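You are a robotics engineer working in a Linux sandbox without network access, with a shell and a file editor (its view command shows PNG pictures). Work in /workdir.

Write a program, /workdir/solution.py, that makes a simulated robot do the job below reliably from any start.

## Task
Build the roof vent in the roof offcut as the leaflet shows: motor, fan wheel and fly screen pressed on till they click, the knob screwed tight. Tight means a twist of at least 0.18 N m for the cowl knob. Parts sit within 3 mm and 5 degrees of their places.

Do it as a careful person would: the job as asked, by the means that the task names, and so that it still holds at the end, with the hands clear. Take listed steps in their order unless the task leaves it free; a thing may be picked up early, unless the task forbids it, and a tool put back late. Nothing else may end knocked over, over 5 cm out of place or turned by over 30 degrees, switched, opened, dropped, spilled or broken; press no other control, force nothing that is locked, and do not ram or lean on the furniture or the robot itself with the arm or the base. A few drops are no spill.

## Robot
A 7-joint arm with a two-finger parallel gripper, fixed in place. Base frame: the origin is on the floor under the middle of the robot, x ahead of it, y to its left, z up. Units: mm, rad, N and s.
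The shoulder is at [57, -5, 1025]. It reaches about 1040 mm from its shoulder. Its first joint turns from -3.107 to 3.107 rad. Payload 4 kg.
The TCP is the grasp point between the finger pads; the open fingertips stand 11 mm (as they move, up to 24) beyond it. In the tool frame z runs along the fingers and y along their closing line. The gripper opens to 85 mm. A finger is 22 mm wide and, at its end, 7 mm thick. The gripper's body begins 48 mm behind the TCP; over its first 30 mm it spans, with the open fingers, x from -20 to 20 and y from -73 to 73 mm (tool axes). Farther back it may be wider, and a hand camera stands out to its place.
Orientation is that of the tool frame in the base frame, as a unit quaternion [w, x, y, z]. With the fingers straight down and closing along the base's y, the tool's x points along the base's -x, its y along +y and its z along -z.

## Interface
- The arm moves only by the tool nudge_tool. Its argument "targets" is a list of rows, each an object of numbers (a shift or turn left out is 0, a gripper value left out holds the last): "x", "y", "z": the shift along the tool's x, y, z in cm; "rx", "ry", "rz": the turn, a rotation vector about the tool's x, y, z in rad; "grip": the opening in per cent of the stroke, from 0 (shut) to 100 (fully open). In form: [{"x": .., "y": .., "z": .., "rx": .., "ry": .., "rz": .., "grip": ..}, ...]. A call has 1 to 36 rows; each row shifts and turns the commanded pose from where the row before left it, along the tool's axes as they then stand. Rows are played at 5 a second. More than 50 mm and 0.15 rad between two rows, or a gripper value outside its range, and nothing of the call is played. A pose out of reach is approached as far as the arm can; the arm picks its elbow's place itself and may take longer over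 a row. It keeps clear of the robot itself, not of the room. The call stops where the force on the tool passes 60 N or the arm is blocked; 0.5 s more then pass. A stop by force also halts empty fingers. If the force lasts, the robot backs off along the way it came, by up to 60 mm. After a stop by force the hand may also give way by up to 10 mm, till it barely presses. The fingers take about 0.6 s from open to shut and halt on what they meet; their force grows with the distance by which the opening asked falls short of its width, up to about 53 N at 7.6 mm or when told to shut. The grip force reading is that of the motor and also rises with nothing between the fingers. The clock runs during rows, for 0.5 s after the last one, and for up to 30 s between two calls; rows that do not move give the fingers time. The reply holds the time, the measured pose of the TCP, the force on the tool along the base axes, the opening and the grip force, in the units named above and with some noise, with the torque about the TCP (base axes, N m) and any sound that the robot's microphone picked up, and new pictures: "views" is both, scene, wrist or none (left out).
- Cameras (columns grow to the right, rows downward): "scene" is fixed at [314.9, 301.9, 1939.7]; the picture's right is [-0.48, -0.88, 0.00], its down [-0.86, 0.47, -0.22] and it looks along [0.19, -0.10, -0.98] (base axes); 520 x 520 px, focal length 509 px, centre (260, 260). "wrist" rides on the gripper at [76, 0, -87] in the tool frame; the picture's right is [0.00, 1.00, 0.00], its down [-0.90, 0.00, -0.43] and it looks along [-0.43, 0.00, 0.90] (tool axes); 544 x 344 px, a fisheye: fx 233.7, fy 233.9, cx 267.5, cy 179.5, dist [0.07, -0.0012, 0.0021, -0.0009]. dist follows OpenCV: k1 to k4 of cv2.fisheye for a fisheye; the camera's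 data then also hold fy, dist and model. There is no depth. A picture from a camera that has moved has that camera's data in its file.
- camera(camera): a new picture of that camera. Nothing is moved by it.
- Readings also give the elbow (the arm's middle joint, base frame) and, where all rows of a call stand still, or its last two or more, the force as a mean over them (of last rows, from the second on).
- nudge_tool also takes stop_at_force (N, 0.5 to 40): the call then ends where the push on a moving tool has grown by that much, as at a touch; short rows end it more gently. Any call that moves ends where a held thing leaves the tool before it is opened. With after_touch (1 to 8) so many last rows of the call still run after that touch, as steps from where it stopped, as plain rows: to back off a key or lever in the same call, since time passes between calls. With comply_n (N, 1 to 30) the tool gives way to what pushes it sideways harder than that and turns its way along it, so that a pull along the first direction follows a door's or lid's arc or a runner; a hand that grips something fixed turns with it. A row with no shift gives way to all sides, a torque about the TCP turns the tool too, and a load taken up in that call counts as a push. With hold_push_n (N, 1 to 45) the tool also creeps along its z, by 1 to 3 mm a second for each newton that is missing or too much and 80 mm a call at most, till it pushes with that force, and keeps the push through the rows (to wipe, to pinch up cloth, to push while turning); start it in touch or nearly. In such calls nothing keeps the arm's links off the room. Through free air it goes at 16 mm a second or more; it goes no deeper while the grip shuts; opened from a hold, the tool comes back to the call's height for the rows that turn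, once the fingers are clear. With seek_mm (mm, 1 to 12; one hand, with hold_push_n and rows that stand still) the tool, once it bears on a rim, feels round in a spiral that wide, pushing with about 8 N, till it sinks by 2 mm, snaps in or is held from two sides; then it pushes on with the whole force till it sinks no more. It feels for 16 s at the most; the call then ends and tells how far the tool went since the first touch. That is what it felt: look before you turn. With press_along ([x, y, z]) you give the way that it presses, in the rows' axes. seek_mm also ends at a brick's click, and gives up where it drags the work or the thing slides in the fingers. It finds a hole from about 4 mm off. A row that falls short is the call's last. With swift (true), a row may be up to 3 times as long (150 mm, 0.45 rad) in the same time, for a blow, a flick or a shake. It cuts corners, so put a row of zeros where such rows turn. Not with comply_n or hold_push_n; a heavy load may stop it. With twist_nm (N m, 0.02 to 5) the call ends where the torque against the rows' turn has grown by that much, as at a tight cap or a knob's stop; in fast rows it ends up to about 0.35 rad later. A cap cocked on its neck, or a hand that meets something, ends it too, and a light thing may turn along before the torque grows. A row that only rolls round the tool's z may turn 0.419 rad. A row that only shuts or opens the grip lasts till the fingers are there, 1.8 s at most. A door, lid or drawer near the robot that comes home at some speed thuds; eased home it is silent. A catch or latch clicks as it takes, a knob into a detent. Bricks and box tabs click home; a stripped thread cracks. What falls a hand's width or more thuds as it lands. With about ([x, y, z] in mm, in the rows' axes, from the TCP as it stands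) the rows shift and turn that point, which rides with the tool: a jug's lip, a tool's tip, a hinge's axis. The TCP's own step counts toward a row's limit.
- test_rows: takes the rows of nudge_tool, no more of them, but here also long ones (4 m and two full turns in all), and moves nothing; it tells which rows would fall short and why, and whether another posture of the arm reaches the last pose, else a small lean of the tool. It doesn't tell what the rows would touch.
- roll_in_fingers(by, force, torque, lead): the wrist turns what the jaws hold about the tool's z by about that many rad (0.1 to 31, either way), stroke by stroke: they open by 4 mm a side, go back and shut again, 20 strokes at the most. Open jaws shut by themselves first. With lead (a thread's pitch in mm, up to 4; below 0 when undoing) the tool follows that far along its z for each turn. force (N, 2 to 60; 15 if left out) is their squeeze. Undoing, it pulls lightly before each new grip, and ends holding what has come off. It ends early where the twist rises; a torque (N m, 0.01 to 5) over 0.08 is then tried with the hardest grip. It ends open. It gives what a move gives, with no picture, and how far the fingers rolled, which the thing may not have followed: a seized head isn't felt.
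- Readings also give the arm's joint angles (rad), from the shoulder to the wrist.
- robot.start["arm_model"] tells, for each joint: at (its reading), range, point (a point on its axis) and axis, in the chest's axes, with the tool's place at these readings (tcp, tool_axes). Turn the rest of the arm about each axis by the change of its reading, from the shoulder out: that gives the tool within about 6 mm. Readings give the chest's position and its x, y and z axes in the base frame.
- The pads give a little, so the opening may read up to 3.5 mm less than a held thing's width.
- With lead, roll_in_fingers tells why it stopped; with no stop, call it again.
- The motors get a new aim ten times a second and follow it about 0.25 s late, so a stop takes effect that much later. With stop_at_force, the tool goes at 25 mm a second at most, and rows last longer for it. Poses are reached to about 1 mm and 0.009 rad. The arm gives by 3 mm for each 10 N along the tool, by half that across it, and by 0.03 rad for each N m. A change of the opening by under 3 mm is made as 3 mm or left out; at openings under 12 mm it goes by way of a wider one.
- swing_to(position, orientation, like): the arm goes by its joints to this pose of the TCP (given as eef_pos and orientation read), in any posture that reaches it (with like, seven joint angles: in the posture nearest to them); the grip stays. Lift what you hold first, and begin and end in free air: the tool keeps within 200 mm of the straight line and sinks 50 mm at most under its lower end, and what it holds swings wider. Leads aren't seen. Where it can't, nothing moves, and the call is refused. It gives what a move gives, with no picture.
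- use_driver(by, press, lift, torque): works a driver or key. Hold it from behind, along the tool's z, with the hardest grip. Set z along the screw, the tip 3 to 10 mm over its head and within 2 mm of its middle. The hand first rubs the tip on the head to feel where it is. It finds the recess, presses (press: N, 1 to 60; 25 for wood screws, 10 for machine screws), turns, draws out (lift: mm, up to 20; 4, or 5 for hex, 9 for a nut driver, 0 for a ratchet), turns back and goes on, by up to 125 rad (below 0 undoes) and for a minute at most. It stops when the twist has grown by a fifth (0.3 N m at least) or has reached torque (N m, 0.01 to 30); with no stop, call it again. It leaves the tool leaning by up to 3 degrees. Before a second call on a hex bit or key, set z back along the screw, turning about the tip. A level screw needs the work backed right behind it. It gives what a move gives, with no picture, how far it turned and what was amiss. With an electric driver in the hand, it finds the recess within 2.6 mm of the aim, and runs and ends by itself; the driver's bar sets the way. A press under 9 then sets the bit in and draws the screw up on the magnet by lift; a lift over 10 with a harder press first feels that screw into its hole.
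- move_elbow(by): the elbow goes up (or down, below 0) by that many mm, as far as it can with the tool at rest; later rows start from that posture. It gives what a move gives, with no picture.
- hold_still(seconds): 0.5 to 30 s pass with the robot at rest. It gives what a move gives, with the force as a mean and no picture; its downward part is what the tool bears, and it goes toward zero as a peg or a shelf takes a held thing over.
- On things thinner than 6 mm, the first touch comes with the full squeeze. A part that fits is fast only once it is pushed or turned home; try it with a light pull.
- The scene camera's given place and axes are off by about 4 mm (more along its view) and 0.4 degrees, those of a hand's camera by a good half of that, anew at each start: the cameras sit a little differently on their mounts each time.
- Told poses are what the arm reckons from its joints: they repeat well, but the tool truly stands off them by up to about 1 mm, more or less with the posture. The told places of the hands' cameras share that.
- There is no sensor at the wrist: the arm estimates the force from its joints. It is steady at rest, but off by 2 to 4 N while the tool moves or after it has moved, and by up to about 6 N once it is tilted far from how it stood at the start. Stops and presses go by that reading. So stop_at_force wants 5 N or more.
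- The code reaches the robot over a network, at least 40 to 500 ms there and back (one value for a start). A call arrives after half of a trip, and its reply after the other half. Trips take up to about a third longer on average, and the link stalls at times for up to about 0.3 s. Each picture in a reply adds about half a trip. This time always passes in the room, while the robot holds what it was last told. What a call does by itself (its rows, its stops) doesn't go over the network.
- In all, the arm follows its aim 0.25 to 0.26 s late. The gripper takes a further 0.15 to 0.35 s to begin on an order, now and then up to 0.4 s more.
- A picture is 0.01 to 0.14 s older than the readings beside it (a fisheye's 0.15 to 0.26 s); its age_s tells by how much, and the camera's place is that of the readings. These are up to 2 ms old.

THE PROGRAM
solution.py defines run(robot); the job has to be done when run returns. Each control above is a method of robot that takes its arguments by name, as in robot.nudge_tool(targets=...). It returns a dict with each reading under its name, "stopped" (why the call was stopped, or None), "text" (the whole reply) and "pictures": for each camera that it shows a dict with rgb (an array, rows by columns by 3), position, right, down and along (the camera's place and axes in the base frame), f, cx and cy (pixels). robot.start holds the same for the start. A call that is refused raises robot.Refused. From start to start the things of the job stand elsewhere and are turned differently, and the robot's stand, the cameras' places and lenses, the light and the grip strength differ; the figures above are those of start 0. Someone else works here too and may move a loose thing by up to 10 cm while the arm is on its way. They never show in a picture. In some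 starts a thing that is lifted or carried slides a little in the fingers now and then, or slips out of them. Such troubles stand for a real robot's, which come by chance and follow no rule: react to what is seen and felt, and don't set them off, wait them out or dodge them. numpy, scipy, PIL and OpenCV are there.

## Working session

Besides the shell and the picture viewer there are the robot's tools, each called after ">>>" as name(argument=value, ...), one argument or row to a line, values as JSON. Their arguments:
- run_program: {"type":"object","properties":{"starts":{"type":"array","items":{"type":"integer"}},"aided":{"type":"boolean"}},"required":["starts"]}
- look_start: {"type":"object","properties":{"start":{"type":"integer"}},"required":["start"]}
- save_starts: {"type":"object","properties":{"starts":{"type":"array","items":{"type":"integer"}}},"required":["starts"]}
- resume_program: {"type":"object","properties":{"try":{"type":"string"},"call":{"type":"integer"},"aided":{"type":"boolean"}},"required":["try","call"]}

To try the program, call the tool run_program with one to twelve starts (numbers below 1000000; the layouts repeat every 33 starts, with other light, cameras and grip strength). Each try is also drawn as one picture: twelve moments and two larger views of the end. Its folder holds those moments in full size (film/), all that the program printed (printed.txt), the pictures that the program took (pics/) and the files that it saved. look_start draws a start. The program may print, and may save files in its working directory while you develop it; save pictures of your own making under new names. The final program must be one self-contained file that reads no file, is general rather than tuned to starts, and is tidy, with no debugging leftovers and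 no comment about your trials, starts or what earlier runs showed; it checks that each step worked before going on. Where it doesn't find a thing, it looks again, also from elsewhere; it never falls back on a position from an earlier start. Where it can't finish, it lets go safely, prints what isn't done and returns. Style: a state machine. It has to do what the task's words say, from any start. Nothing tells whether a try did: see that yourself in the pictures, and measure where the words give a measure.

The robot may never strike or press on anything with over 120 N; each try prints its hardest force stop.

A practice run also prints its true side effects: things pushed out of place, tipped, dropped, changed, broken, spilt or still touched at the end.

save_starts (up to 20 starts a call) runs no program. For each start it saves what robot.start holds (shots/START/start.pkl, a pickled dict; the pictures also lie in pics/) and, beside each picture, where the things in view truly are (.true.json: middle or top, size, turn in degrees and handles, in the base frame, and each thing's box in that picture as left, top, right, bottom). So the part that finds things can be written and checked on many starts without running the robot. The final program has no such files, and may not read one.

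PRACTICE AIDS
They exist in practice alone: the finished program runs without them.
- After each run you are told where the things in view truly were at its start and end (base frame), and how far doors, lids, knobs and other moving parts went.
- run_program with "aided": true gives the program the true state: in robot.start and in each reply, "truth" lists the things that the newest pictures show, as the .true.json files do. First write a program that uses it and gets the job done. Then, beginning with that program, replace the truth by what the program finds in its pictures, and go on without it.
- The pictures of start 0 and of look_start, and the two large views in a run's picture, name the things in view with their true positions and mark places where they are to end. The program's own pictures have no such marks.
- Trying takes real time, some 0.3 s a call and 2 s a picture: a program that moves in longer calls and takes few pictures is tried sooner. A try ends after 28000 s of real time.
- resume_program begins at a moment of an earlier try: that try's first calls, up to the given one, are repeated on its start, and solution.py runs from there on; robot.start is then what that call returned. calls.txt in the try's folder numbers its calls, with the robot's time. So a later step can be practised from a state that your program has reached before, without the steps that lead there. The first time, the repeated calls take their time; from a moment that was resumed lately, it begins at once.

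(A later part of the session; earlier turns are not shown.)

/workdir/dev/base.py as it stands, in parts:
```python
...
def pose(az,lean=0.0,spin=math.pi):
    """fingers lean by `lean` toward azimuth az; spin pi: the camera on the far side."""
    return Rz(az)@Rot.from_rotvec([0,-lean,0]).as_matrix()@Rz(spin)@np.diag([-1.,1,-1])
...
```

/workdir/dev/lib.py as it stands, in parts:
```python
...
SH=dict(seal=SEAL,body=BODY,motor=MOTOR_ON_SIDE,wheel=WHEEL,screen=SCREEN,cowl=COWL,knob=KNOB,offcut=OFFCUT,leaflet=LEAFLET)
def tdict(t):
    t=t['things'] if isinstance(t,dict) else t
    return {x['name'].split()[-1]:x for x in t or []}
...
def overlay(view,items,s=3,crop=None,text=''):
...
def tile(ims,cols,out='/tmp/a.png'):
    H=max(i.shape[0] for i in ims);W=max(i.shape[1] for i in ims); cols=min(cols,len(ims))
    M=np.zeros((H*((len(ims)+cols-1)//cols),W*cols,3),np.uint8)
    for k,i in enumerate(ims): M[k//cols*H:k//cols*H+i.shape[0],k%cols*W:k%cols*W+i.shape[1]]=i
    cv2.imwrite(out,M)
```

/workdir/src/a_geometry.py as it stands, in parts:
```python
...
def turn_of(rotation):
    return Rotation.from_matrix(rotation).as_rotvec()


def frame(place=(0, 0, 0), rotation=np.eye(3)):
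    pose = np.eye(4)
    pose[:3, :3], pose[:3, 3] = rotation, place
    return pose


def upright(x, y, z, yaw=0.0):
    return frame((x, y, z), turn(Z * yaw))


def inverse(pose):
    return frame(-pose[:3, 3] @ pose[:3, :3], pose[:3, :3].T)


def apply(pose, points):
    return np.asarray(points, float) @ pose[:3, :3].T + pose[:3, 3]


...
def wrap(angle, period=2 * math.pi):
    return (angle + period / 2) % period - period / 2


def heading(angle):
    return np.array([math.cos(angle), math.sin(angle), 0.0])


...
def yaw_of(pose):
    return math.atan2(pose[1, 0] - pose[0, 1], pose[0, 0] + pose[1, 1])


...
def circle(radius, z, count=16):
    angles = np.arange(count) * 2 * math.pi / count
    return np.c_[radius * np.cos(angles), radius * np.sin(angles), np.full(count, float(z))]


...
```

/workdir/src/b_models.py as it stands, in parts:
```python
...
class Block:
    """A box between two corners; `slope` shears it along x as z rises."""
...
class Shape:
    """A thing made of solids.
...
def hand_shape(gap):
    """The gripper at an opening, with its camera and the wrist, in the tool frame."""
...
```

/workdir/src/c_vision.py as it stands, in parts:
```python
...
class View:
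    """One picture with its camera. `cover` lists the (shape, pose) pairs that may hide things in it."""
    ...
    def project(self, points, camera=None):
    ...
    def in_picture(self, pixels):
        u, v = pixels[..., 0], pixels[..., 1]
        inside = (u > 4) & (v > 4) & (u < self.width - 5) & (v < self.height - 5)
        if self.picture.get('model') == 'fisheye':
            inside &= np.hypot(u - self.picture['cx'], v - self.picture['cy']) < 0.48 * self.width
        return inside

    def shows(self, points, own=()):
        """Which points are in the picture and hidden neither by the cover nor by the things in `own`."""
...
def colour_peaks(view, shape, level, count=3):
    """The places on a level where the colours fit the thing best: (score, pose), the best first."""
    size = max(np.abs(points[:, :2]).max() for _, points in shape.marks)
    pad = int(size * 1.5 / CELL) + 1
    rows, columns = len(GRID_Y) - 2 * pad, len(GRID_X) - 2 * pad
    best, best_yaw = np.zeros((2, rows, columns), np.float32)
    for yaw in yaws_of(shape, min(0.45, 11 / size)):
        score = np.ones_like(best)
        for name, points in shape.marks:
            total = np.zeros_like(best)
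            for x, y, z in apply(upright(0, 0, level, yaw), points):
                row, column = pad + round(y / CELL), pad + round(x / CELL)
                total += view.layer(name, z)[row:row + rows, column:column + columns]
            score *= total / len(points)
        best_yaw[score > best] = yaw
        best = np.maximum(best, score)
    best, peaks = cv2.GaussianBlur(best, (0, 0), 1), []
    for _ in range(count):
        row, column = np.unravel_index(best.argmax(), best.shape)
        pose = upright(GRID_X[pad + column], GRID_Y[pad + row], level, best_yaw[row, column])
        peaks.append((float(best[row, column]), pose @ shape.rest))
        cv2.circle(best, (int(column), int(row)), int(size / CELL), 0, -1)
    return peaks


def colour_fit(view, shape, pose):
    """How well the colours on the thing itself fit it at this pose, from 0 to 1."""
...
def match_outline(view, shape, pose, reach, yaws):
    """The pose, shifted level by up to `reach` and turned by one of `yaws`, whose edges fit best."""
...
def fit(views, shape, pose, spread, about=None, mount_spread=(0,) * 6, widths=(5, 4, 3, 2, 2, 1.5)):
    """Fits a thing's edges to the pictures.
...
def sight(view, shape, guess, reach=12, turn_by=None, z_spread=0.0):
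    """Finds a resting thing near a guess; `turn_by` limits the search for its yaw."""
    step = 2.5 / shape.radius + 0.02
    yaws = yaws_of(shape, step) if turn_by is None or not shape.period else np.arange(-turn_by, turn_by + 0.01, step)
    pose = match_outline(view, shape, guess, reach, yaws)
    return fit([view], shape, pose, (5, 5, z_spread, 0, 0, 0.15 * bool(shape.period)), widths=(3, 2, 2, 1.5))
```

```bash
cd /workdir && sed -i 's|            score \*= total / len(points)|            score *= (total / len(points)) ** (2 if name == '"'wood'"' else 1)|' src/c_vision.py && cat > dev/t_scene2.py <<'E'
exec(open('/workdir/dev/lib.py').read())
cam=sys.argv[1]; ims=[]
for s in range(int(sys.argv[2]),int(sys.argv[3])):
    d=pickle.load(open(f'shots/{s}/start.pkl','rb')); T={}
    for c in('scene','wrist'): T.update(tdict(json.load(open(f'shots/{s}/pics/000_{c}.true.json'))))
    v=View(d['pictures'][cam]); t0=time.time(); o=[]
    best=(0,None)
    for lv in (770,810,850,890,930):
        sc,p=colour_peaks(v,OFFCUT,lv,1)[0]
        if sc>best[0]: best=sc,p
    f=sight(v,OFFCUT,best[1],8,0.1,30)
    f=fit([v],OFFCUT,f.pose,(10,10,30,0,0,.1))
    c=f.pose[:3,3]; yaw=yaw_of(f.pose); yaw=yaw if heading(yaw)@c>0 else yaw+math.pi
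    print(s,f'off {best[0]:.2f}@{best[1][2,3]:.0f} sup {f.support:.2f}',c.round(0),round(math.degrees(wrap(yaw))),f'r {math.hypot(c[0]-60,c[1]):.0f}',end=' | ')
    pk=colour_peaks(v,LEAFLET,850,2); g=sight(v,LEAFLET,pk[0][1],12,0.06)
    print(f'leaf {pk[0][0]:.2f}/{pk[1][0]:.2f} sup {g.support:.2f}',apply(inverse(upright(*c,yaw)),g.pose[:3,3]).round(0),round(math.degrees(wrap(yaw_of(g.pose)-yaw))),f'{time.time()-t0:.1f}s',end=' | ')
    for k in ('motor','screen','knob'):
        pk=colour_peaks(v,SH[k],850); c=np.array(T[k]['centre'][:2])
        good=[i for i,(sc,p) in enumerate(pk) if np.hypot(*((p@inverse(SH[k].rest))[:2,3]-c))<25]
        bad=max([sc for i,(sc,p) in enumerate(pk) if i not in good]+[0])
        gg=pk[good[0]][0] if good else 0
        print(f"{k} {gg:.2f}/{bad:.2f}{'!' if bad>=gg else ' '}",end=' ')
    print()
    if s%4==1: ims.append(overlay(v,[(OFFCUT,f.pose),(LEAFLET,g.pose)],1,text=str(s)))
tile(ims,4)
E
python3 dev/t_scene2.py scene 0 53
```

```text
0 off 1.00@850 sup 1.00 [662. 204. 846.] 0 r 636 | leaf 0.78/0.26 sup 0.78 [144. -71.   4.] 0 2.1s | motor 0.67/0.21  screen 0.85/0.46  knob 0.95/0.52  
1 off 0.30@770 sup 0.34 [161.   1. 764.] -77 r 101 | leaf 0.55/0.28 sup 0.70 [-135.  540.   86.] 78 2.0s | motor 0.22/0.31! screen 0.00/0.45! knob 0.93/0.55  
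2 off 1.00@850 sup 1.00 [669. 151. 857.] 0 r 628 | leaf 0.94/0.47 sup 0.82 [140.  19.  -7.] 0 2.0s | motor 0.44/0.17  screen 0.65/0.31  knob 0.00/0.52! 
3 off 1.00@850 sup 1.00 [722. 156. 860.] 0 r 681 | leaf 0.91/0.35 sup 0.75 [156.   0. -10.] 0 2.0s | motor 0.86/0.25  screen 1.00/0.56  knob 0.94/0.51  
4 off 1.00@850 sup 1.00 [665. 248. 845.] 0 r 654 | leaf 0.93/0.32 sup 0.75 [144.   4.   5.] 2 2.0s | motor 0.89/0.21  screen 1.00/0.33  knob 0.94/0.54  
5 off 0.88@850 sup 1.00 [607. 203. 850.] 0 r 583 | leaf 0.67/0.35 sup 0.73 [128.  -0.  -0.] 1 2.0s | motor 0.58/0.25  screen 1.00/0.36  knob 0.90/0.56  
6 off 0.65@850 sup 0.88 [620.  96. 850.] 0 r 568 | leaf 0.83/0.40 sup 0.68 [147.  -5.  -0.] 2 2.0s | motor 0.00/0.31! screen 0.00/0.55! knob 0.55/0.72! 
7 off 1.00@850 sup 1.00 [617. 153. 847.] 0 r 578 | leaf 0.96/0.39 sup 0.80 [146.  -1.   3.] 1 2.0s | motor 0.86/0.33  screen 0.99/0.55  knob 0.95/0.63  
8 off 1.00@850 sup 1.00 [668. 154. 849.] 0 r 628 | leaf 0.94/0.32 sup 0.91 [147.  -1.   1.] 0 1.9s | motor 0.71/0.27  screen 0.79/0.43  knob 0.90/0.50  
9 off 0.25@890 sup 0.74 [668. 146. 863.] 0 r 625 | leaf 0.85/0.32 sup 0.75 [159.   0. -13.] 2 1.5s | motor 0.00/0.29! screen 0.96/0.27  knob 0.93/0.55  
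10 off 1.00@850 sup 1.00 [657. 142. 850.] 0 r 613 | leaf 0.95/0.39 sup 0.71 [144.  -5.  -0.] 2 1.5s | motor 0.79/0.21  screen 1.00/0.33  knob 0.94/0.51  
11 off 0.52@850 sup 0.86 [665. 143. 845.] 0 r 621 | leaf 0.93/0.29 sup 0.75 [146.   0.   5.] 0 1.9s | motor 0.80/0.32  screen 0.99/0.33  knob 0.92/0.54  
12 off 0.99@850 sup 1.00 [614. 148. 851.] 0 r 573 | leaf 0.97/0.36 sup 0.64 [152.   1.  -1.] -1 1.9s | motor 0.64/0.32  screen 0.00/0.36! knob 0.95/0.51  
13 off 1.00@850 sup 1.00 [573. 240. 856.] 0 r 567 | leaf 0.94/0.36 sup 0.79 [151.   1.  -6.] 0 1.9s | motor 0.80/0.30  screen 0.87/0.35  knob 0.96/0.52  
14 off 1.00@850 sup 1.00 [715. 104. 850.] 0 r 664 | leaf 0.95/0.40 sup 0.62 [152.   2.   0.] -1 1.9s | motor 0.71/0.48  screen 0.39/0.57! knob 0.00/0.54! 
15 off 0.80@890 sup 0.95 [709. 156. 850.] 1 r 667 | leaf 0.35/0.30 sup 0.79 [140.   1.   0.] 1 1.9s | motor 0.79/0.33  screen 0.76/0.53  knob 0.86/0.61  
16 off 0.81@850 sup 1.00 [565. 102. 853.] 0 r 516 | leaf 0.45/0.30 sup 0.75 [128.  -8.  -3.] -1 1.9s | motor 0.48/0.32  screen 0.95/0.58  knob 0.96/0.60  
17 off 1.00@850 sup 1.00 [565. 295. 858.] 0 r 585 | leaf 0.72/0.35 sup 0.70 [143.  -0.  -8.] 0 1.9s | motor 0.65/0.34  screen 0.98/0.48  knob 0.95/0.55  
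18 off 0.83@850 sup 1.00 [659. 145. 845.] 0 r 616 | leaf 0.40/0.29 sup 0.79 [131. -13.   5.] 2 1.9s | motor 0.68/0.30  screen 0.94/0.57  knob 0.94/0.66  
19 off 0.33@770 sup 0.54 [587. 113. 830.] 1 r 539 | leaf 0.57/0.33 sup 0.56 [147. -10.  20.] -3 1.8s | motor 0.35/0.26  screen 0.98/0.15  knob 0.94/0.55  
20 off 0.83@850 sup 1.00 [608. 152. 840.] 0 r 569 | leaf 0.61/0.43 sup 0.91 [146.   1.  10.] -1 1.8s | motor 0.73/0.31  screen 0.72/0.50  knob 0.98/0.68  
21 off 0.86@850 sup 1.00 [667. 154. 843.] 0 r 627 | leaf 0.42/0.39 sup 0.30 [-278.  258.    7.] 177 1.4s | motor 0.65/0.22  screen 1.00/0.32  knob 0.94/0.52  
22 off 0.93@850 sup 1.00 [615. 192. 859.] 0 r 588 | leaf 0.90/0.34 sup 0.80 [143.   1.  -9.] 0 1.4s | motor 0.76/0.31  screen 0.99/0.30  knob 0.91/0.61  
23 off 0.99@850 sup 1.00 [609.  95. 852.] 0 r 557 | leaf 0.75/0.38 sup 0.73 [148.   0.  -2.] 0 1.4s | motor 0.70/0.40  screen 0.97/0.55  knob 0.97/0.59  
24 off 0.77@850 sup 1.00 [618. 202. 852.] 0 r 593 | leaf 0.64/0.31 sup 0.60 [135.  89.  -2.] 0 1.4s | motor 0.61/0.29  screen 0.87/0.19  knob 0.91/0.54  
25 off 0.70@850 sup 1.00 [515. 250. 853.] -1 r 519 | leaf 0.81/0.34 sup 0.86 [150.   0.  -3.] 0 1.4s | motor 0.78/0.38  screen 1.00/0.30  knob 0.92/0.56  
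26 off 0.96@850 sup 1.00 [399. 394. 857.] 45 r 520 | leaf 0.89/0.35 sup 0.71 [137. -17.  -7.] -1 1.4s | motor 0.63/0.31  screen 0.90/0.56  knob 0.92/0.54  
27 off 0.54@850 sup 1.00 [666. 146. 855.] 1 r 623 | leaf 0.60/0.34 sup 0.68 [141.   6.  -5.] -1 1.4s | motor 0.77/0.35  screen 1.00/0.36  knob 0.94/0.65  
28 off 0.87@850 sup 0.97 [611. 148. 846.] 0 r 571 | leaf 0.89/0.29 sup 0.61 [137.   4.   4.] -3 1.4s | motor 0.65/0.20  screen 0.00/0.36! knob 0.89/0.54  
29 off 1.00@850 sup 1.00 [612. 108. 850.] 0 r 563 | leaf 0.95/0.31 sup 0.77 [147.  -2.  -0.] 1 1.4s | motor 0.68/0.26  screen 0.71/0.58  knob 0.94/0.50  
30 off 1.00@850 sup 1.00 [622. 146. 844.] 0 r 581 | leaf 0.90/0.32 sup 0.80 [143.  -4.   6.] 2 1.4s | motor 0.82/0.28  screen 0.00/0.45! knob 0.00/0.56! 
31 off 1.00@850 sup 1.00 [614. 248. 858.] 0 r 607 | leaf 0.89/0.31 sup 0.71 [148.   7.  -8.] -2 1.4s | motor 0.87/0.31  screen 0.94/0.35  knob 0.94/0.61  
32 off 0.80@890 sup 1.00 [614. 292. 860.] 0 r 626 | leaf 0.91/0.33 sup 0.75 [141.  41. -10.] 1 1.4s | motor 0.87/0.24  screen 0.99/0.30  knob 0.90/0.54  
33 off 0.71@850 sup 1.00 [662. 197. 859.] -1 r 634 | leaf 0.88/0.34 sup 0.79 [140. -70.  -9.] 0 1.4s | motor 0.60/0.29  screen 0.00/0.57! knob 0.94/0.64  
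34 off 0.57@850 sup 1.00 [519. 255. 850.] 0 r 525 | leaf 0.61/0.29 sup 0.70 [137.  17.  -0.] 0 1.4s | motor 0.63/0.29  screen 0.99/0.48  knob 0.95/0.58  
35 off 0.44@770 sup 0.71 [669. 139. 844.] 0 r 624 | leaf 0.87/0.32 sup 0.79 [143.  17.   6.] 1 1.4s | motor 0.00/0.32! screen 0.99/0.28  knob 0.00/0.52! 
36 off 1.00@850 sup 1.00 [715. 153. 855.] 0 r 672 | leaf 0.92/0.34 sup 0.64 [149.  -5.  -5.] 2 1.4s | motor 0.83/0.29  screen 1.00/0.26  knob 0.92/0.65  
37 off 1.00@850 sup 1.00 [665. 247. 853.] 0 r 654 | leaf 0.89/0.39 sup 0.80 [138.   7.  -3.] 1 1.4s | motor 0.90/0.27  screen 1.00/0.26  knob 0.00/0.57! 
38 off 0.49@850 sup 0.79 [609. 197. 849.] 0 r 583 | leaf 0.50/0.29 sup 0.79 [128.  -2.   1.] 1 1.4s | motor 0.36/0.24  screen 1.00/0.36  knob 0.93/0.69  
39 off 0.27@810 sup 0.51 [612. 101. 844.] 0 r 561 | leaf 0.73/0.30 sup 0.71 [145.  -1.   6.] 0 2.1s | motor 0.00/0.40! screen 0.84/0.36  knob 0.91/0.55  
40 off 0.82@850 sup 1.00 [614. 157. 856.] 0 r 576 | leaf 0.88/0.45 sup 0.62 [153.   5.  -6.] -3 2.1s | motor 0.81/0.33  screen 0.99/0.55  knob 0.95/0.57  
41 off 0.88@850 sup 1.00 [670. 148. 846.] -1 r 627 | leaf 0.89/0.43 sup 0.84 [148.   2.   4.] -1 1.8s | motor 0.55/0.30  screen 0.91/0.28  knob 0.91/0.54  
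42 off 1.00@850 sup 1.00 [657. 146. 857.] 0 r 615 | leaf 0.96/0.34 sup 0.80 [142.  -0.  -7.] 0 1.8s | motor 0.60/0.36  screen 0.83/0.52  knob 0.65/0.54  
43 off 1.00@850 sup 1.00 [662. 160. 847.] 0 r 623 | leaf 0.95/0.45 sup 0.64 [145.  -3.   3.] 1 1.7s | motor 0.71/0.23  screen 0.99/0.57  knob 0.94/0.51  
44 off 0.51@850 sup 0.80 [658. 159. 853.] 0 r 619 | leaf 0.85/0.30 sup 0.77 [150.   1.  -3.] 0 1.4s | motor 0.85/0.31  screen 0.99/0.22  knob 0.94/0.54  
45 off 0.92@850 sup 0.97 [611. 145. 855.] 0 r 570 | leaf 0.57/0.35 sup 0.71 [155. -16.  -5.] 1 1.7s | motor 0.60/0.39  screen 0.64/0.30  knob 0.75/0.54  
46 off 0.77@850 sup 1.00 [565. 250. 851.] 0 r 563 | leaf 0.93/0.37 sup 0.82 [140.  -0.  -1.] 0 1.4s | motor 0.82/0.39  screen 0.94/0.33  knob 0.94/0.54  
47 off 0.86@850 sup 1.00 [708.  90. 853.] 0 r 654 | leaf 0.94/0.43 sup 0.66 [141.  -3.  -3.] 2 1.7s | motor 0.65/0.30  screen 1.00/0.32  knob 0.94/0.54  
48 off 1.00@850 sup 1.00 [704. 140. 842.] 0 r 659 | leaf 0.95/0.35 sup 0.70 [137.  -2.   8.] 3 1.4s | motor 0.71/0.21  screen 1.00/0.59  knob 0.95/0.50  
49 off 0.94@810 sup 1.00 [567.  89. 852.] 0 r 515 | leaf 0.70/0.30 sup 0.62 [131.  -5.  -2.] -3 1.4s | motor 0.74/0.43  screen 1.00/0.35  knob 0.94/0.47  
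50 off 1.00@850 sup 1.00 [560. 299. 844.] 0 r 582 | leaf 0.32/0.25 sup 0.80 [147.   2.   6.] 0 1.4s | motor 0.70/0.43  screen 0.66/0.37  knob 0.86/0.75  
51 off 0.98@810 sup 1.00 [659. 155. 855.] 0 r 619 | leaf 0.86/0.34 sup 0.80 [134. -15.  -5.] 2 1.4s | motor 0.73/0.51  screen 1.00/0.26  knob 0.94/0.52  
52 off 0.70@810 sup 0.75 [559. 109. 838.] 90 r 511 | leaf 0.67/0.47 sup 0.69 [ -15. -141.   12.] -87 1.4s | motor 0.74/0.23  screen 0.00/0.46! knob 0.83/0.55  
```

View /tmp/a.png

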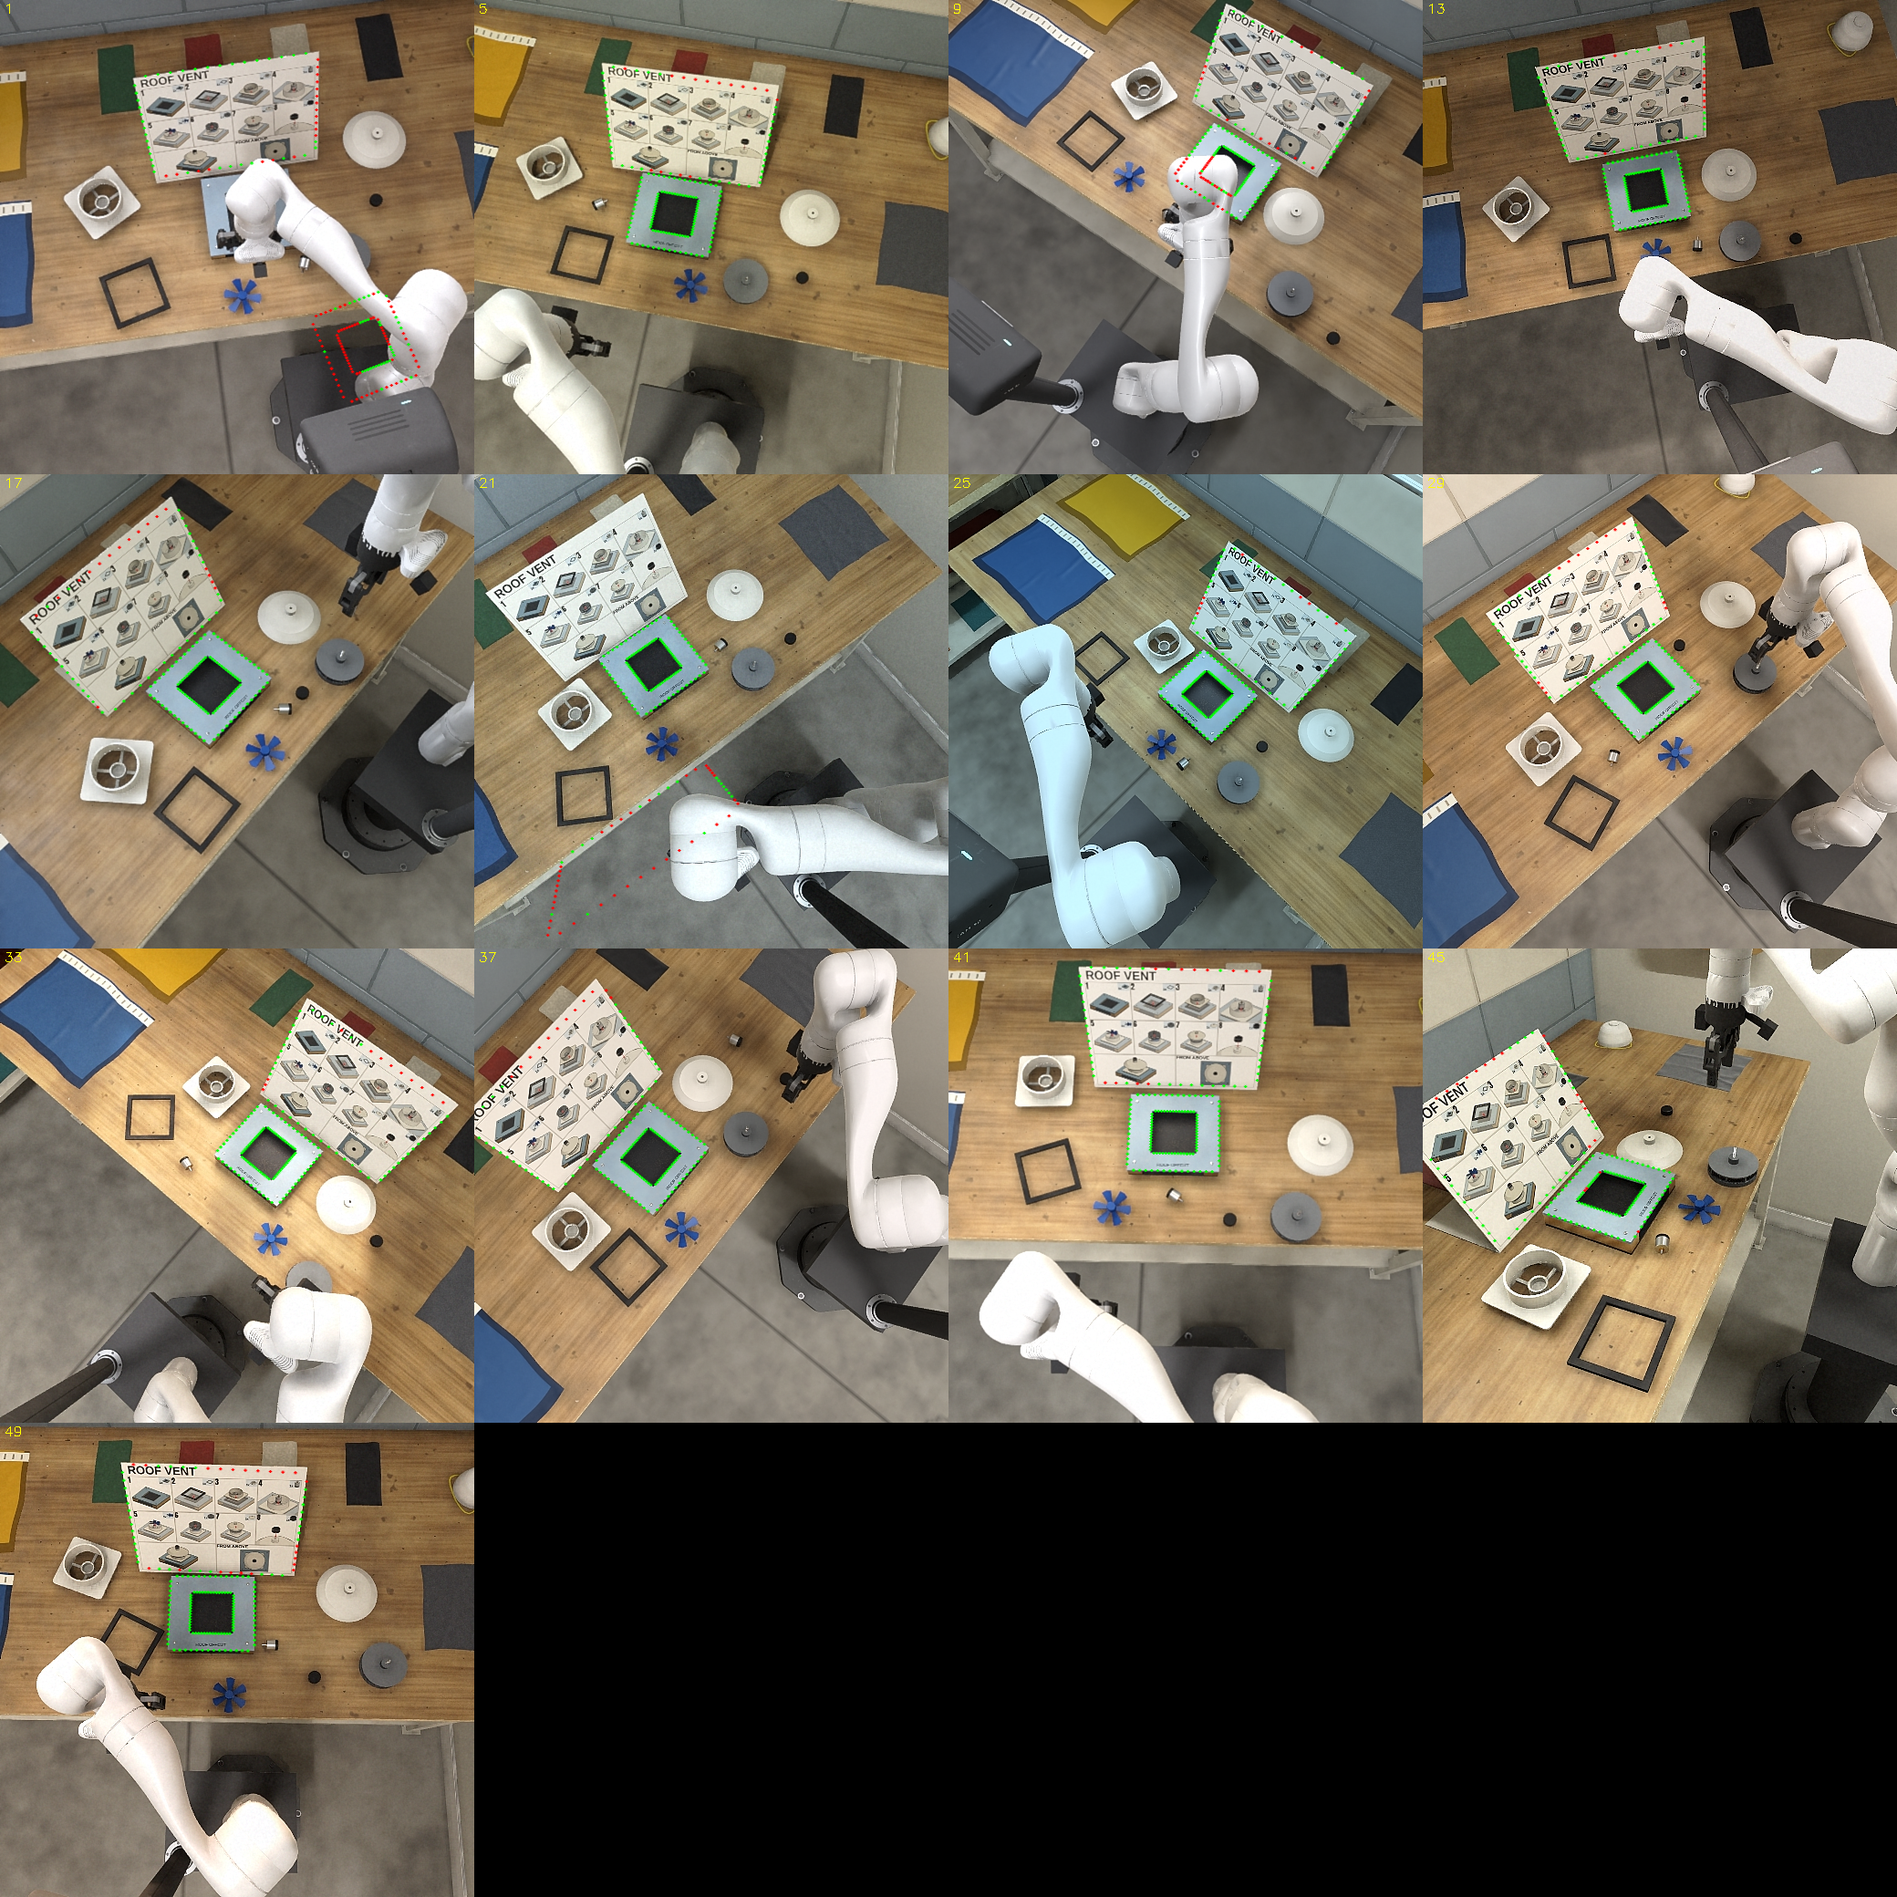

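```bash
cd /workdir && cat > /tmp/leaf.py <<'E'
exec(open('/workdir/dev/lib.py').read())
from scipy.optimize import least_squares
data=[]
for s in (0,2,3,4,7,8,10,12,13,17,22,25,26,29,31,33,37,41,43,45,46,47,48,50):
    d=pickle.load(open(f'shots/{s}/start.pkl','rb')); v=View(d['pictures']['scene'])
    p=colour_peaks(v,OFFCUT,850,1)[0][1]; f=sight(v,OFFCUT,p,8,0.1,0)
    g=sight(v,LEAFLET,colour_peaks(v,LEAFLET,850,1)[0][1],12,0.06); data.append((v,f.pose,g.pose))
def mk(w,tx,tz): return Shape('l',[Block((0,-w,0),(60,w,tz),slope=tx/tz)],period=2*math.pi,wires=[((0,-w,1),(0,w,1)),((tx,-w,tz),(tx,w,tz)),((0,-w,1),(tx,-w,tz)),((0,w,1),(tx,w,tz))])
for w,tx,tz in [(210,134,265),(210,140,265),(210,146,265),(210,152,265),(210,158,265),(210,148,257),(210,140,272),(210,148,272),(207,148,265),(213,148,265)]:
    sh=mk(w,tx,tz); o=[]
    for v,a,b in data:
        f=fit([v],sh,match_outline(v,sh,b,12,[0]),(10,10,5,0,0,.05),widths=(4,3,2,1.5)); yaw=wrap(yaw_of(a)+1,math.pi)-1
        o.append([f.support,apply(inverse(upright(*a[:3,3],yaw)),f.pose[:3,3])[0]])
    print(w,tx,tz,np.mean(o,0),np.std(o,0))
E
python3 /tmp/leaf.py; cat > dev/t_close.py <<'E'
exec(open('/workdir/dev/lib.py').read())
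def load(f,mount=np.eye(4)):
    d=pickle.load(open(f,'rb')); T=frame(d['p'],d['R']); return View(d['pic'],[(hand_shape(d['gap']),T)],mount),T,tdict(d['truth'] or []),d
if __name__=='__main__':
    vs=[load(f'runs/003_start0/offcut{i}.pkl')[0] for i in range(5)]
    g=sight(vs[0],OFFCUT,upright(660,195,850),12,0.1,10); print(g.pose[:3,3],g.support)
    f=fit(vs,OFFCUT,g.pose,(10,10,10,0,0,.1),mount_spread=(2.5,2.5,2.5,.005,.005,.005)); M=inverse(vs[0].told)@vs[0].camera
    print(f.pose[:3,3],yaw_of(f.pose),f.support,M[:3,3],turn_of(M[:3,:3])*1000); pickle.dump(M,open('/tmp/M0.pkl','wb'))
    ims=[]
    for k in('seal','body','motor','wheel','screen','cowl','knob'):
        for i in range(5):
            v,T,tr,d=load(f'runs/003_start0/{k}{i}.pkl',M); t0=time.time()
            sc,p=colour_peaks(v,SH[k],850,1)[0]; t1=time.time(); g=sight(v,SH[k],p); q=g.pose@inverse(SH[k].rest)
            print(k,i,f'{sc:.2f}',p[:2,3].round(0),'fit',q[:2,3]-tr[k]['centre'][:2],round(math.degrees(wrap(yaw_of(q)-math.radians(tr[k]['yaw']),SH[k].period or 1e-9)),1),f'sup {g.support:.2f} n {g.count} col {colour_fit(v,SH[k],g.pose):.2f} {t1-t0:.1f}s {time.time()-t1:.1f}s')
            if i in(0,3): ims.append(overlay(v,[(SH[k],g.pose)],2,(150,40,390,290),k))
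    tile(ims,4)
E
python3 dev/t_close.py
```

```text
210 134 265 [  0.8  133.57] [ 0.08 56.22]
210 140 265 [  0.89 131.51] [ 0.1  56.76]
210 146 265 [  0.97 126.75] [ 0.05 53.87]
210 152 265 [  0.97 126.15] [ 0.04 53.89]
210 158 265 [  0.88 122.59] [ 0.07 51.85]
210 148 257 [  0.8  127.52] [ 0.07 56.81]
210 140 272 [  0.84 128.19] [ 0.09 54.5 ]
210 148 272 [  0.94 127.19] [ 0.07 54.48]
207 148 265 [  0.91 124.04] [ 0.09 54.44]
213 148 265 [  0.87 131.01] [ 0.08 55.07]
[662.29 202.06 849.74] 1.0
[663.75 200.41 849.65] -0.0020646554719184044 0.9959919839679359 [-0.3   0.07  0.48] [-6.42 -5.75  0.06]
seal 0 0.96 [537. 532.] fit [-0.89 -0.79] -0.4 sup 1.00 n 112 col 0.99 0.2s 0.7s
seal 1 0.86 [537. 532.] fit [-1.07 -1.23] -0.7 sup 0.89 n 105 col 0.98 0.2s 0.6s
seal 2 0.96 [537. 532.] fit [-0.58  0.21] -0.4 sup 1.00 n 110 col 1.00 0.2s 0.5s
seal 3 0.86 [537. 532.] fit [-0.85 -0.8 ] -0.3 sup 1.00 n 112 col 1.00 0.2s 0.5s
seal 4 0.94 [537. 532.] fit [-0.9  -0.62] -0.3 sup 0.96 n 112 col 1.00 0.2s 0.5s
body 0 0.24 [729. 451.] fit [-1.72 -0.13] -0.5 sup 0.62 n 117 col 0.35 0.2s 0.6s
body 1 0.26 [726. 451.] fit [-2.16  0.01] -0.3 sup 0.65 n 118 col 0.36 0.1s 0.6s
body 2 0.36 [729. 451.] fit [-1.53  0.64] -0.4 sup 0.85 n 97 col 0.54 0.2s 0.6s
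body 3 0.41 [726. 448.] fit [-1.41  0.04] -0.4 sup 0.86 n 109 col 0.53 0.2s 0.6s
body 4 0.53 [732. 448.] fit [-1.62  0.21] -0.2 sup 0.90 n 126 col 0.70 0.2s 0.6s
motor 0 0.91 [477. 358.] fit [0.15 4.87] -0.6 sup 0.67 n 90 col 1.00 0.2s 0.8s
motor 1 0.85 [496. 373.] fit [0.39 5.14] -0.2 sup 0.71 n 91 col 1.00 0.2s 0.8s
motor 2 0.89 [481. 350.] fit [-0.39  4.46] -0.6 sup 0.63 n 93 col 1.00 0.2s 0.8s
motor 3 0.91 [477. 358.] fit [0.3  4.98] 0.7 sup 0.74 n 91 col 1.00 0.2s 0.8s
motor 4 0.73 [496. 376.] fit [-2.17  5.96] 11.7 sup 0.41 n 94 col 0.72 0.2s 0.8s
wheel 0 0.98 [492.  49.] fit [-1.11  0.11] -0.3 sup 0.97 n 96 col 1.00 0.1s 0.2s
wheel 1 0.98 [492.  49.] fit [-0.87  0.09] -0.3 sup 1.00 n 96 col 1.00 0.1s 0.2s
wheel 2 0.98 [492.  49.] fit [-1.05  0.29] -0.5 sup 0.99 n 96 col 1.00 0.1s 0.2s
wheel 3 0.98 [492.  49.] fit [-0.99  0.35] -0.2 sup 1.00 n 96 col 1.00 0.1s 0.3s
wheel 4 0.98 [492.  49.] fit [-0.67  0.17] -0.4 sup 0.92 n 96 col 1.00 0.1s 0.3s
screen 0 0.75 [471. -98.] fit [-0.41  0.56] -0.0 sup 0.91 n 95 col 0.92 0.1s 0.1s
screen 1 0.68 [471. -98.] fit [-0.55  0.51] -0.0 sup 0.98 n 64 col 0.96 0.1s 0.1s
screen 2 0.57 [471. -98.] fit [-0.37  0.54] -0.0 sup 0.90 n 94 col 0.83 0.1s 0.1s
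screen 3 0.71 [ 471. -101.] fit [-0.28  0.55] -0.0 sup 0.97 n 94 col 1.00 0.1s 0.1s
screen 4 0.68 [ 468. -101.] fit [-0.89  0.41] -0.0 sup 0.84 n 104 col 1.00 0.1s 0.1s
cowl 0 1.00 [696. -50.] fit [-1.05  0.49] -0.0 sup 1.00 n 74 col 1.00 0.1s 0.1s
cowl 1 0.99 [699. -50.] fit [-0.95  0.24] -0.0 sup 1.00 n 74 col 1.00 0.1s 0.1s
cowl 2 0.93 [696. -53.] fit [-0.91  0.66] -0.0 sup 1.00 n 74 col 1.00 0.1s 0.1s
cowl 3 0.96 [696. -50.] fit [-1.08  0.54] -0.0 sup 1.00 n 74 col 1.00 0.1s 0.1s
cowl 4 0.96 [699. -50.] fit [-0.78  0.05] -0.0 sup 0.92 n 61 col 1.00 0.1s 0.1s
knob 0 0.95 [ 669. -170.] fit [-1.75  0.75] -0.0 sup 0.72 n 50 col 1.00 0.1s 0.1s
knob 1 0.94 [ 669. -170.] fit [-1.38  0.79] -0.0 sup 0.72 n 50 col 1.00 0.1s 0.0s
knob 2 0.97 [ 669. -170.] fit [-1.3   0.45] -0.0 sup 0.60 n 50 col 1.00 0.1s 0.1s
knob 3 0.95 [ 669. -170.] fit [-1.16  0.6 ] -0.0 sup 0.76 n 50 col 1.00 0.1s 0.0s
knob 4 0.82 [ 672. -170.] fit [-2.43  0.98] -0.0 sup 0.78 n 50 col 1.00 0.1s 0.0s
```

View /tmp/a.png

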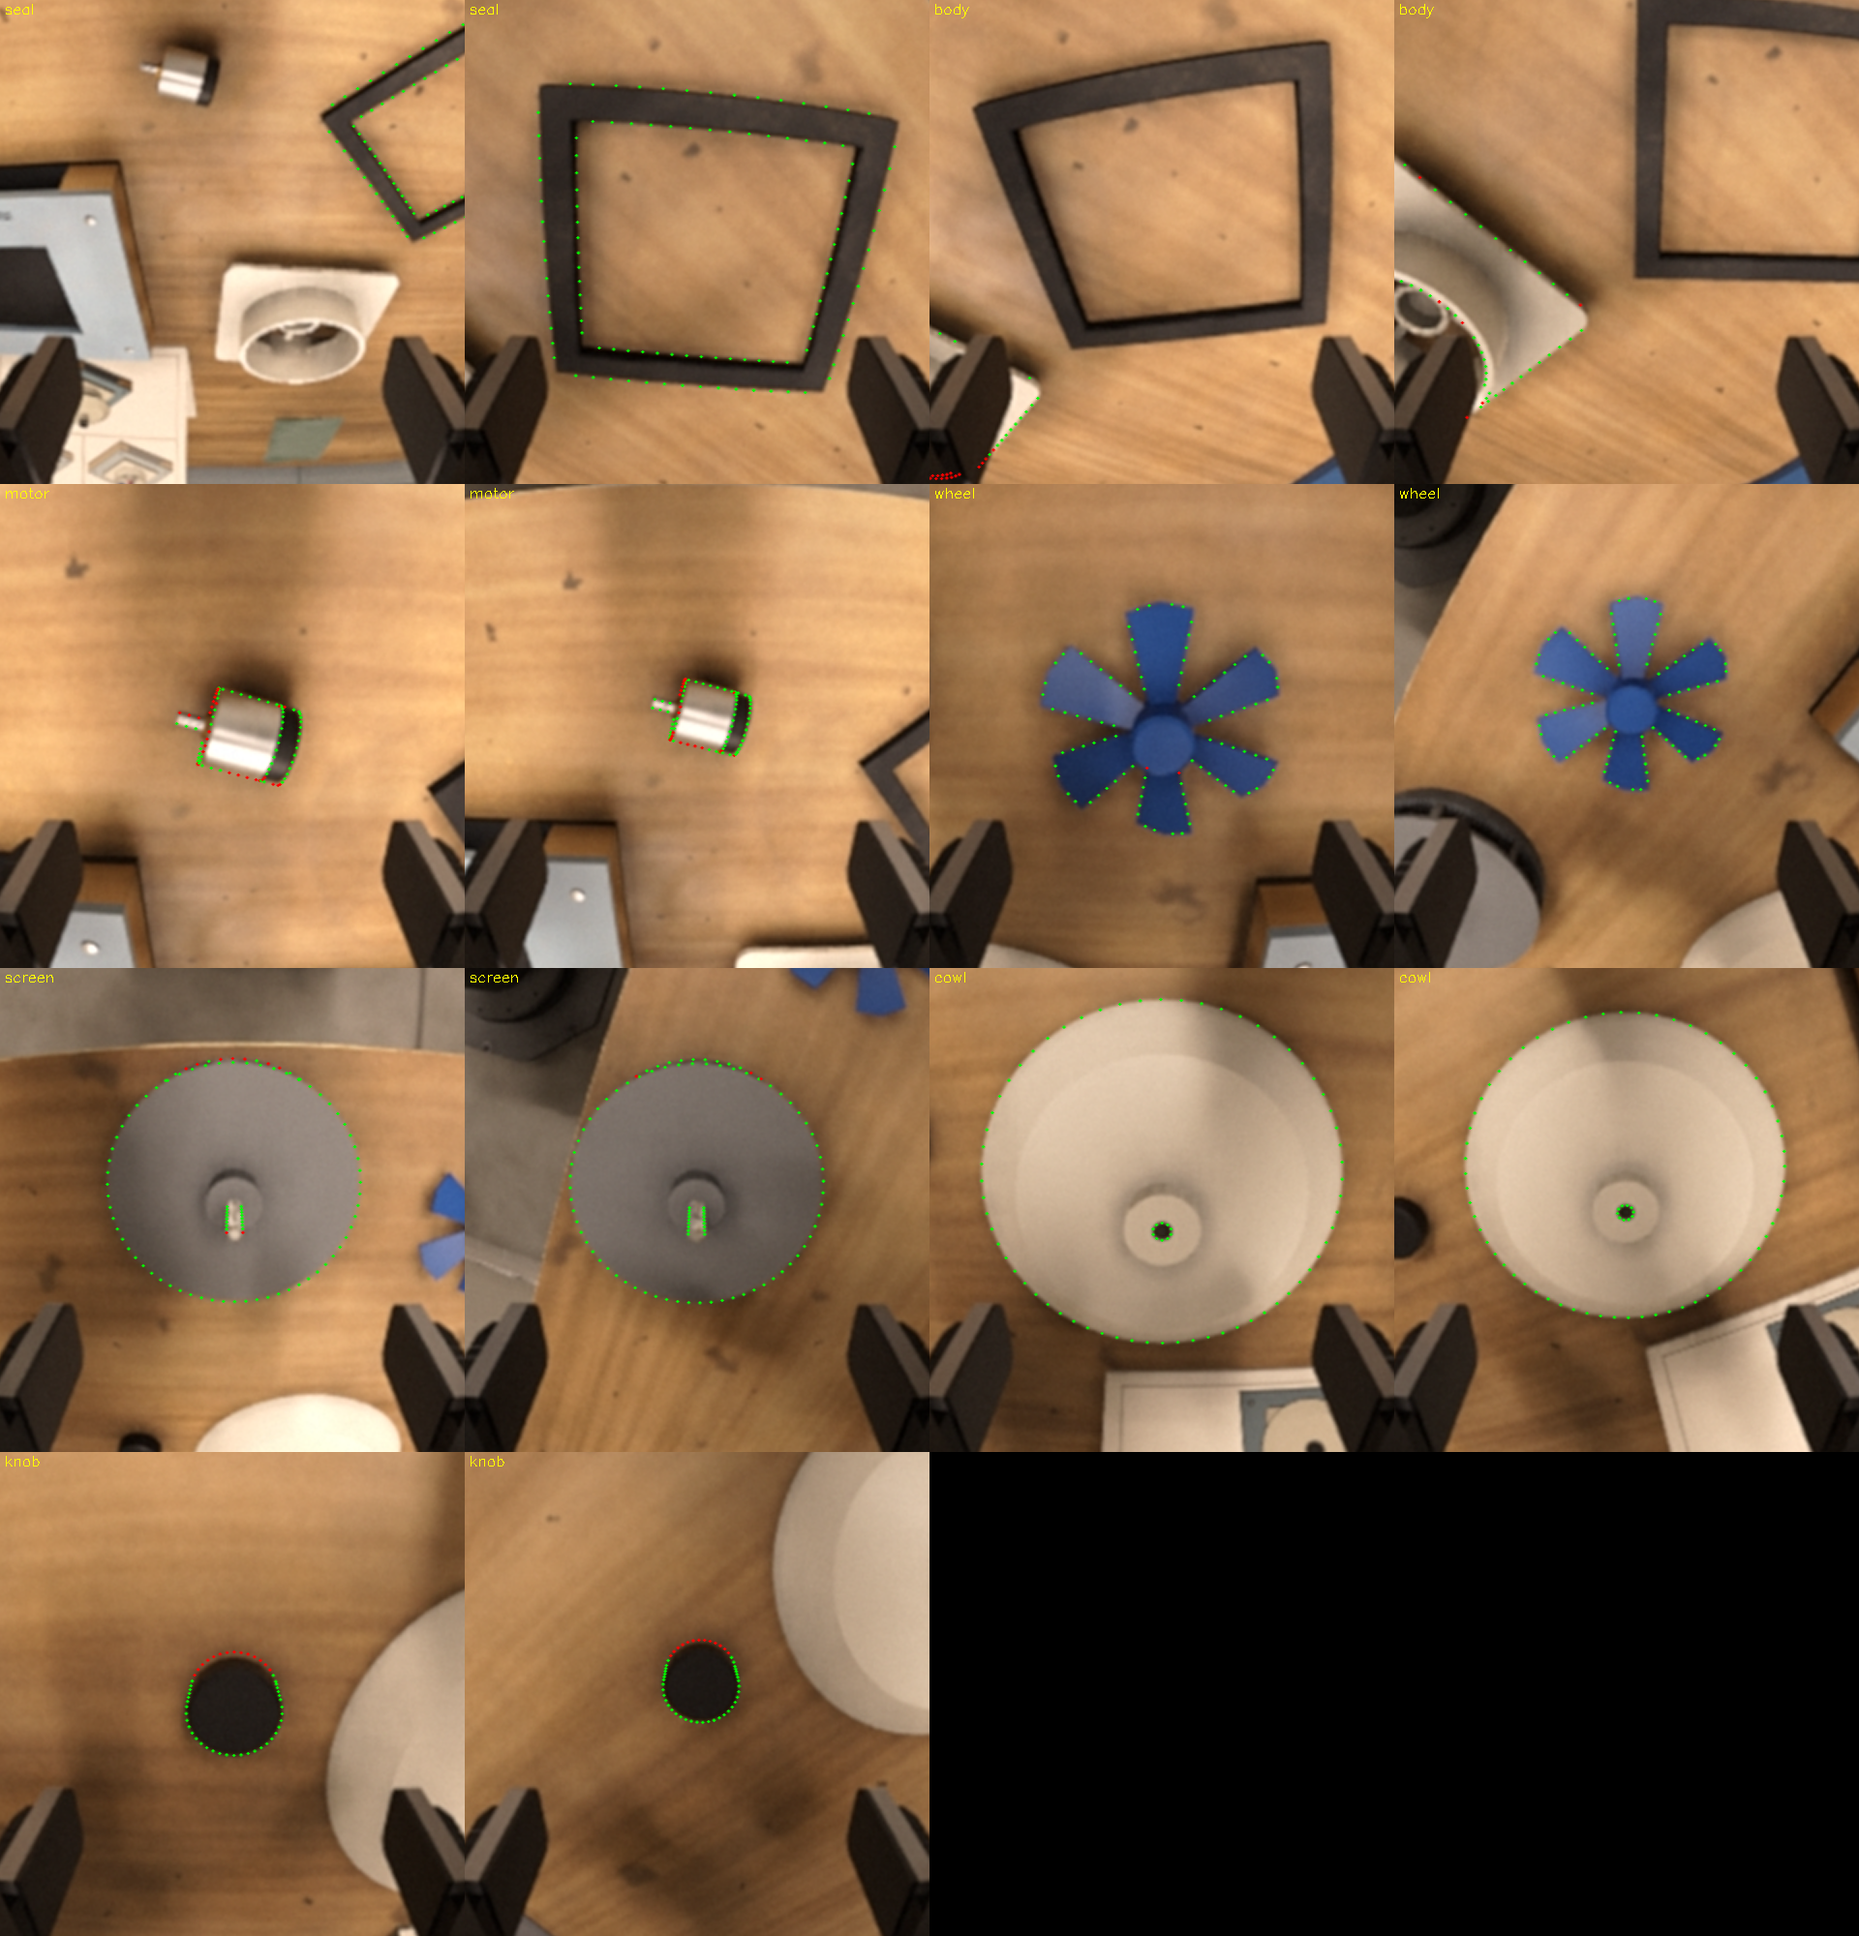

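```bash
cd /workdir && cat > /tmp/z.py <<'E'
__name__='x'
exec(open('/workdir/dev/t_close.py').read())
M=pickle.load(open('/tmp/M0.pkl','rb')); ims=[]
def zoom(f,P,s=8,r=36,g=0.6):
    v,T,tr,d=load(f,M); u=v.project(np.array(P,float)); im=(255*(v.picture['rgb'][:,:,::-1]/255)**g).astype(np.uint8)
    return cv2.resize(cv2.getRectSubPix(im,(2*r,2*r),tuple(map(float,u))),None,fx=s*.75,fy=s*.75,interpolation=cv2.INTER_CUBIC)
for f in ['003_start0/knob4','003_start0/cowl4','008_start0/k0','008_start0/k1']: ims.append(zoom(f'runs/{f}.pkl',(669,-170,858),g=.5))
for f in ['003_start0/motor4','003_start0/motor0','007_start0/m0','007_start0/m1']: ims.append(zoom(f'runs/{f}.pkl',(500,353,864),g=.9))
for f in ['007_start0/m5','007_start0/m6','007_start0/m7','007_start0/m8']: ims.append(zoom(f'runs/{f}.pkl',(500,450,868),g=.9))
tile(ims,4,'/tmp/a.png')
ims=[]
for f in ['003_start0/cowl0','008_start0/c7','008_start0/c4','005_start0/s3','005_start0/b3','011_start0/n0']:
    v,T,tr,d=load(f'runs/{f}.pkl',M); im=cv2.resize(v.picture['rgb'][:,:,::-1],None,fx=1.7,fy=1.7)
    g=np.mgrid[-400:400:5,-400:400:5].reshape(2,-1).T; P=apply(T,np.c_[g,np.full(len(g),90)]); px=v.project(P); ok=v.in_picture(px); P=P[ok]; px=px[ok]
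    sh=np.concatenate([v.shows(P[i:i+2000]) for i in range(0,len(P),2000)])
    for u in px[~sh]: cv2.circle(im,(int(u[0]*1.7+.8),int(u[1]*1.7+.8)),0,(0,255,0),-1)
    cv2.putText(im,str(d['gap']),(4,14),0,0.5,(0,255,255),1); ims.append(im[250:])
tile(ims,2,'/tmp/b.png')
E
python3 /tmp/z.py
```

```text
(no output)
```

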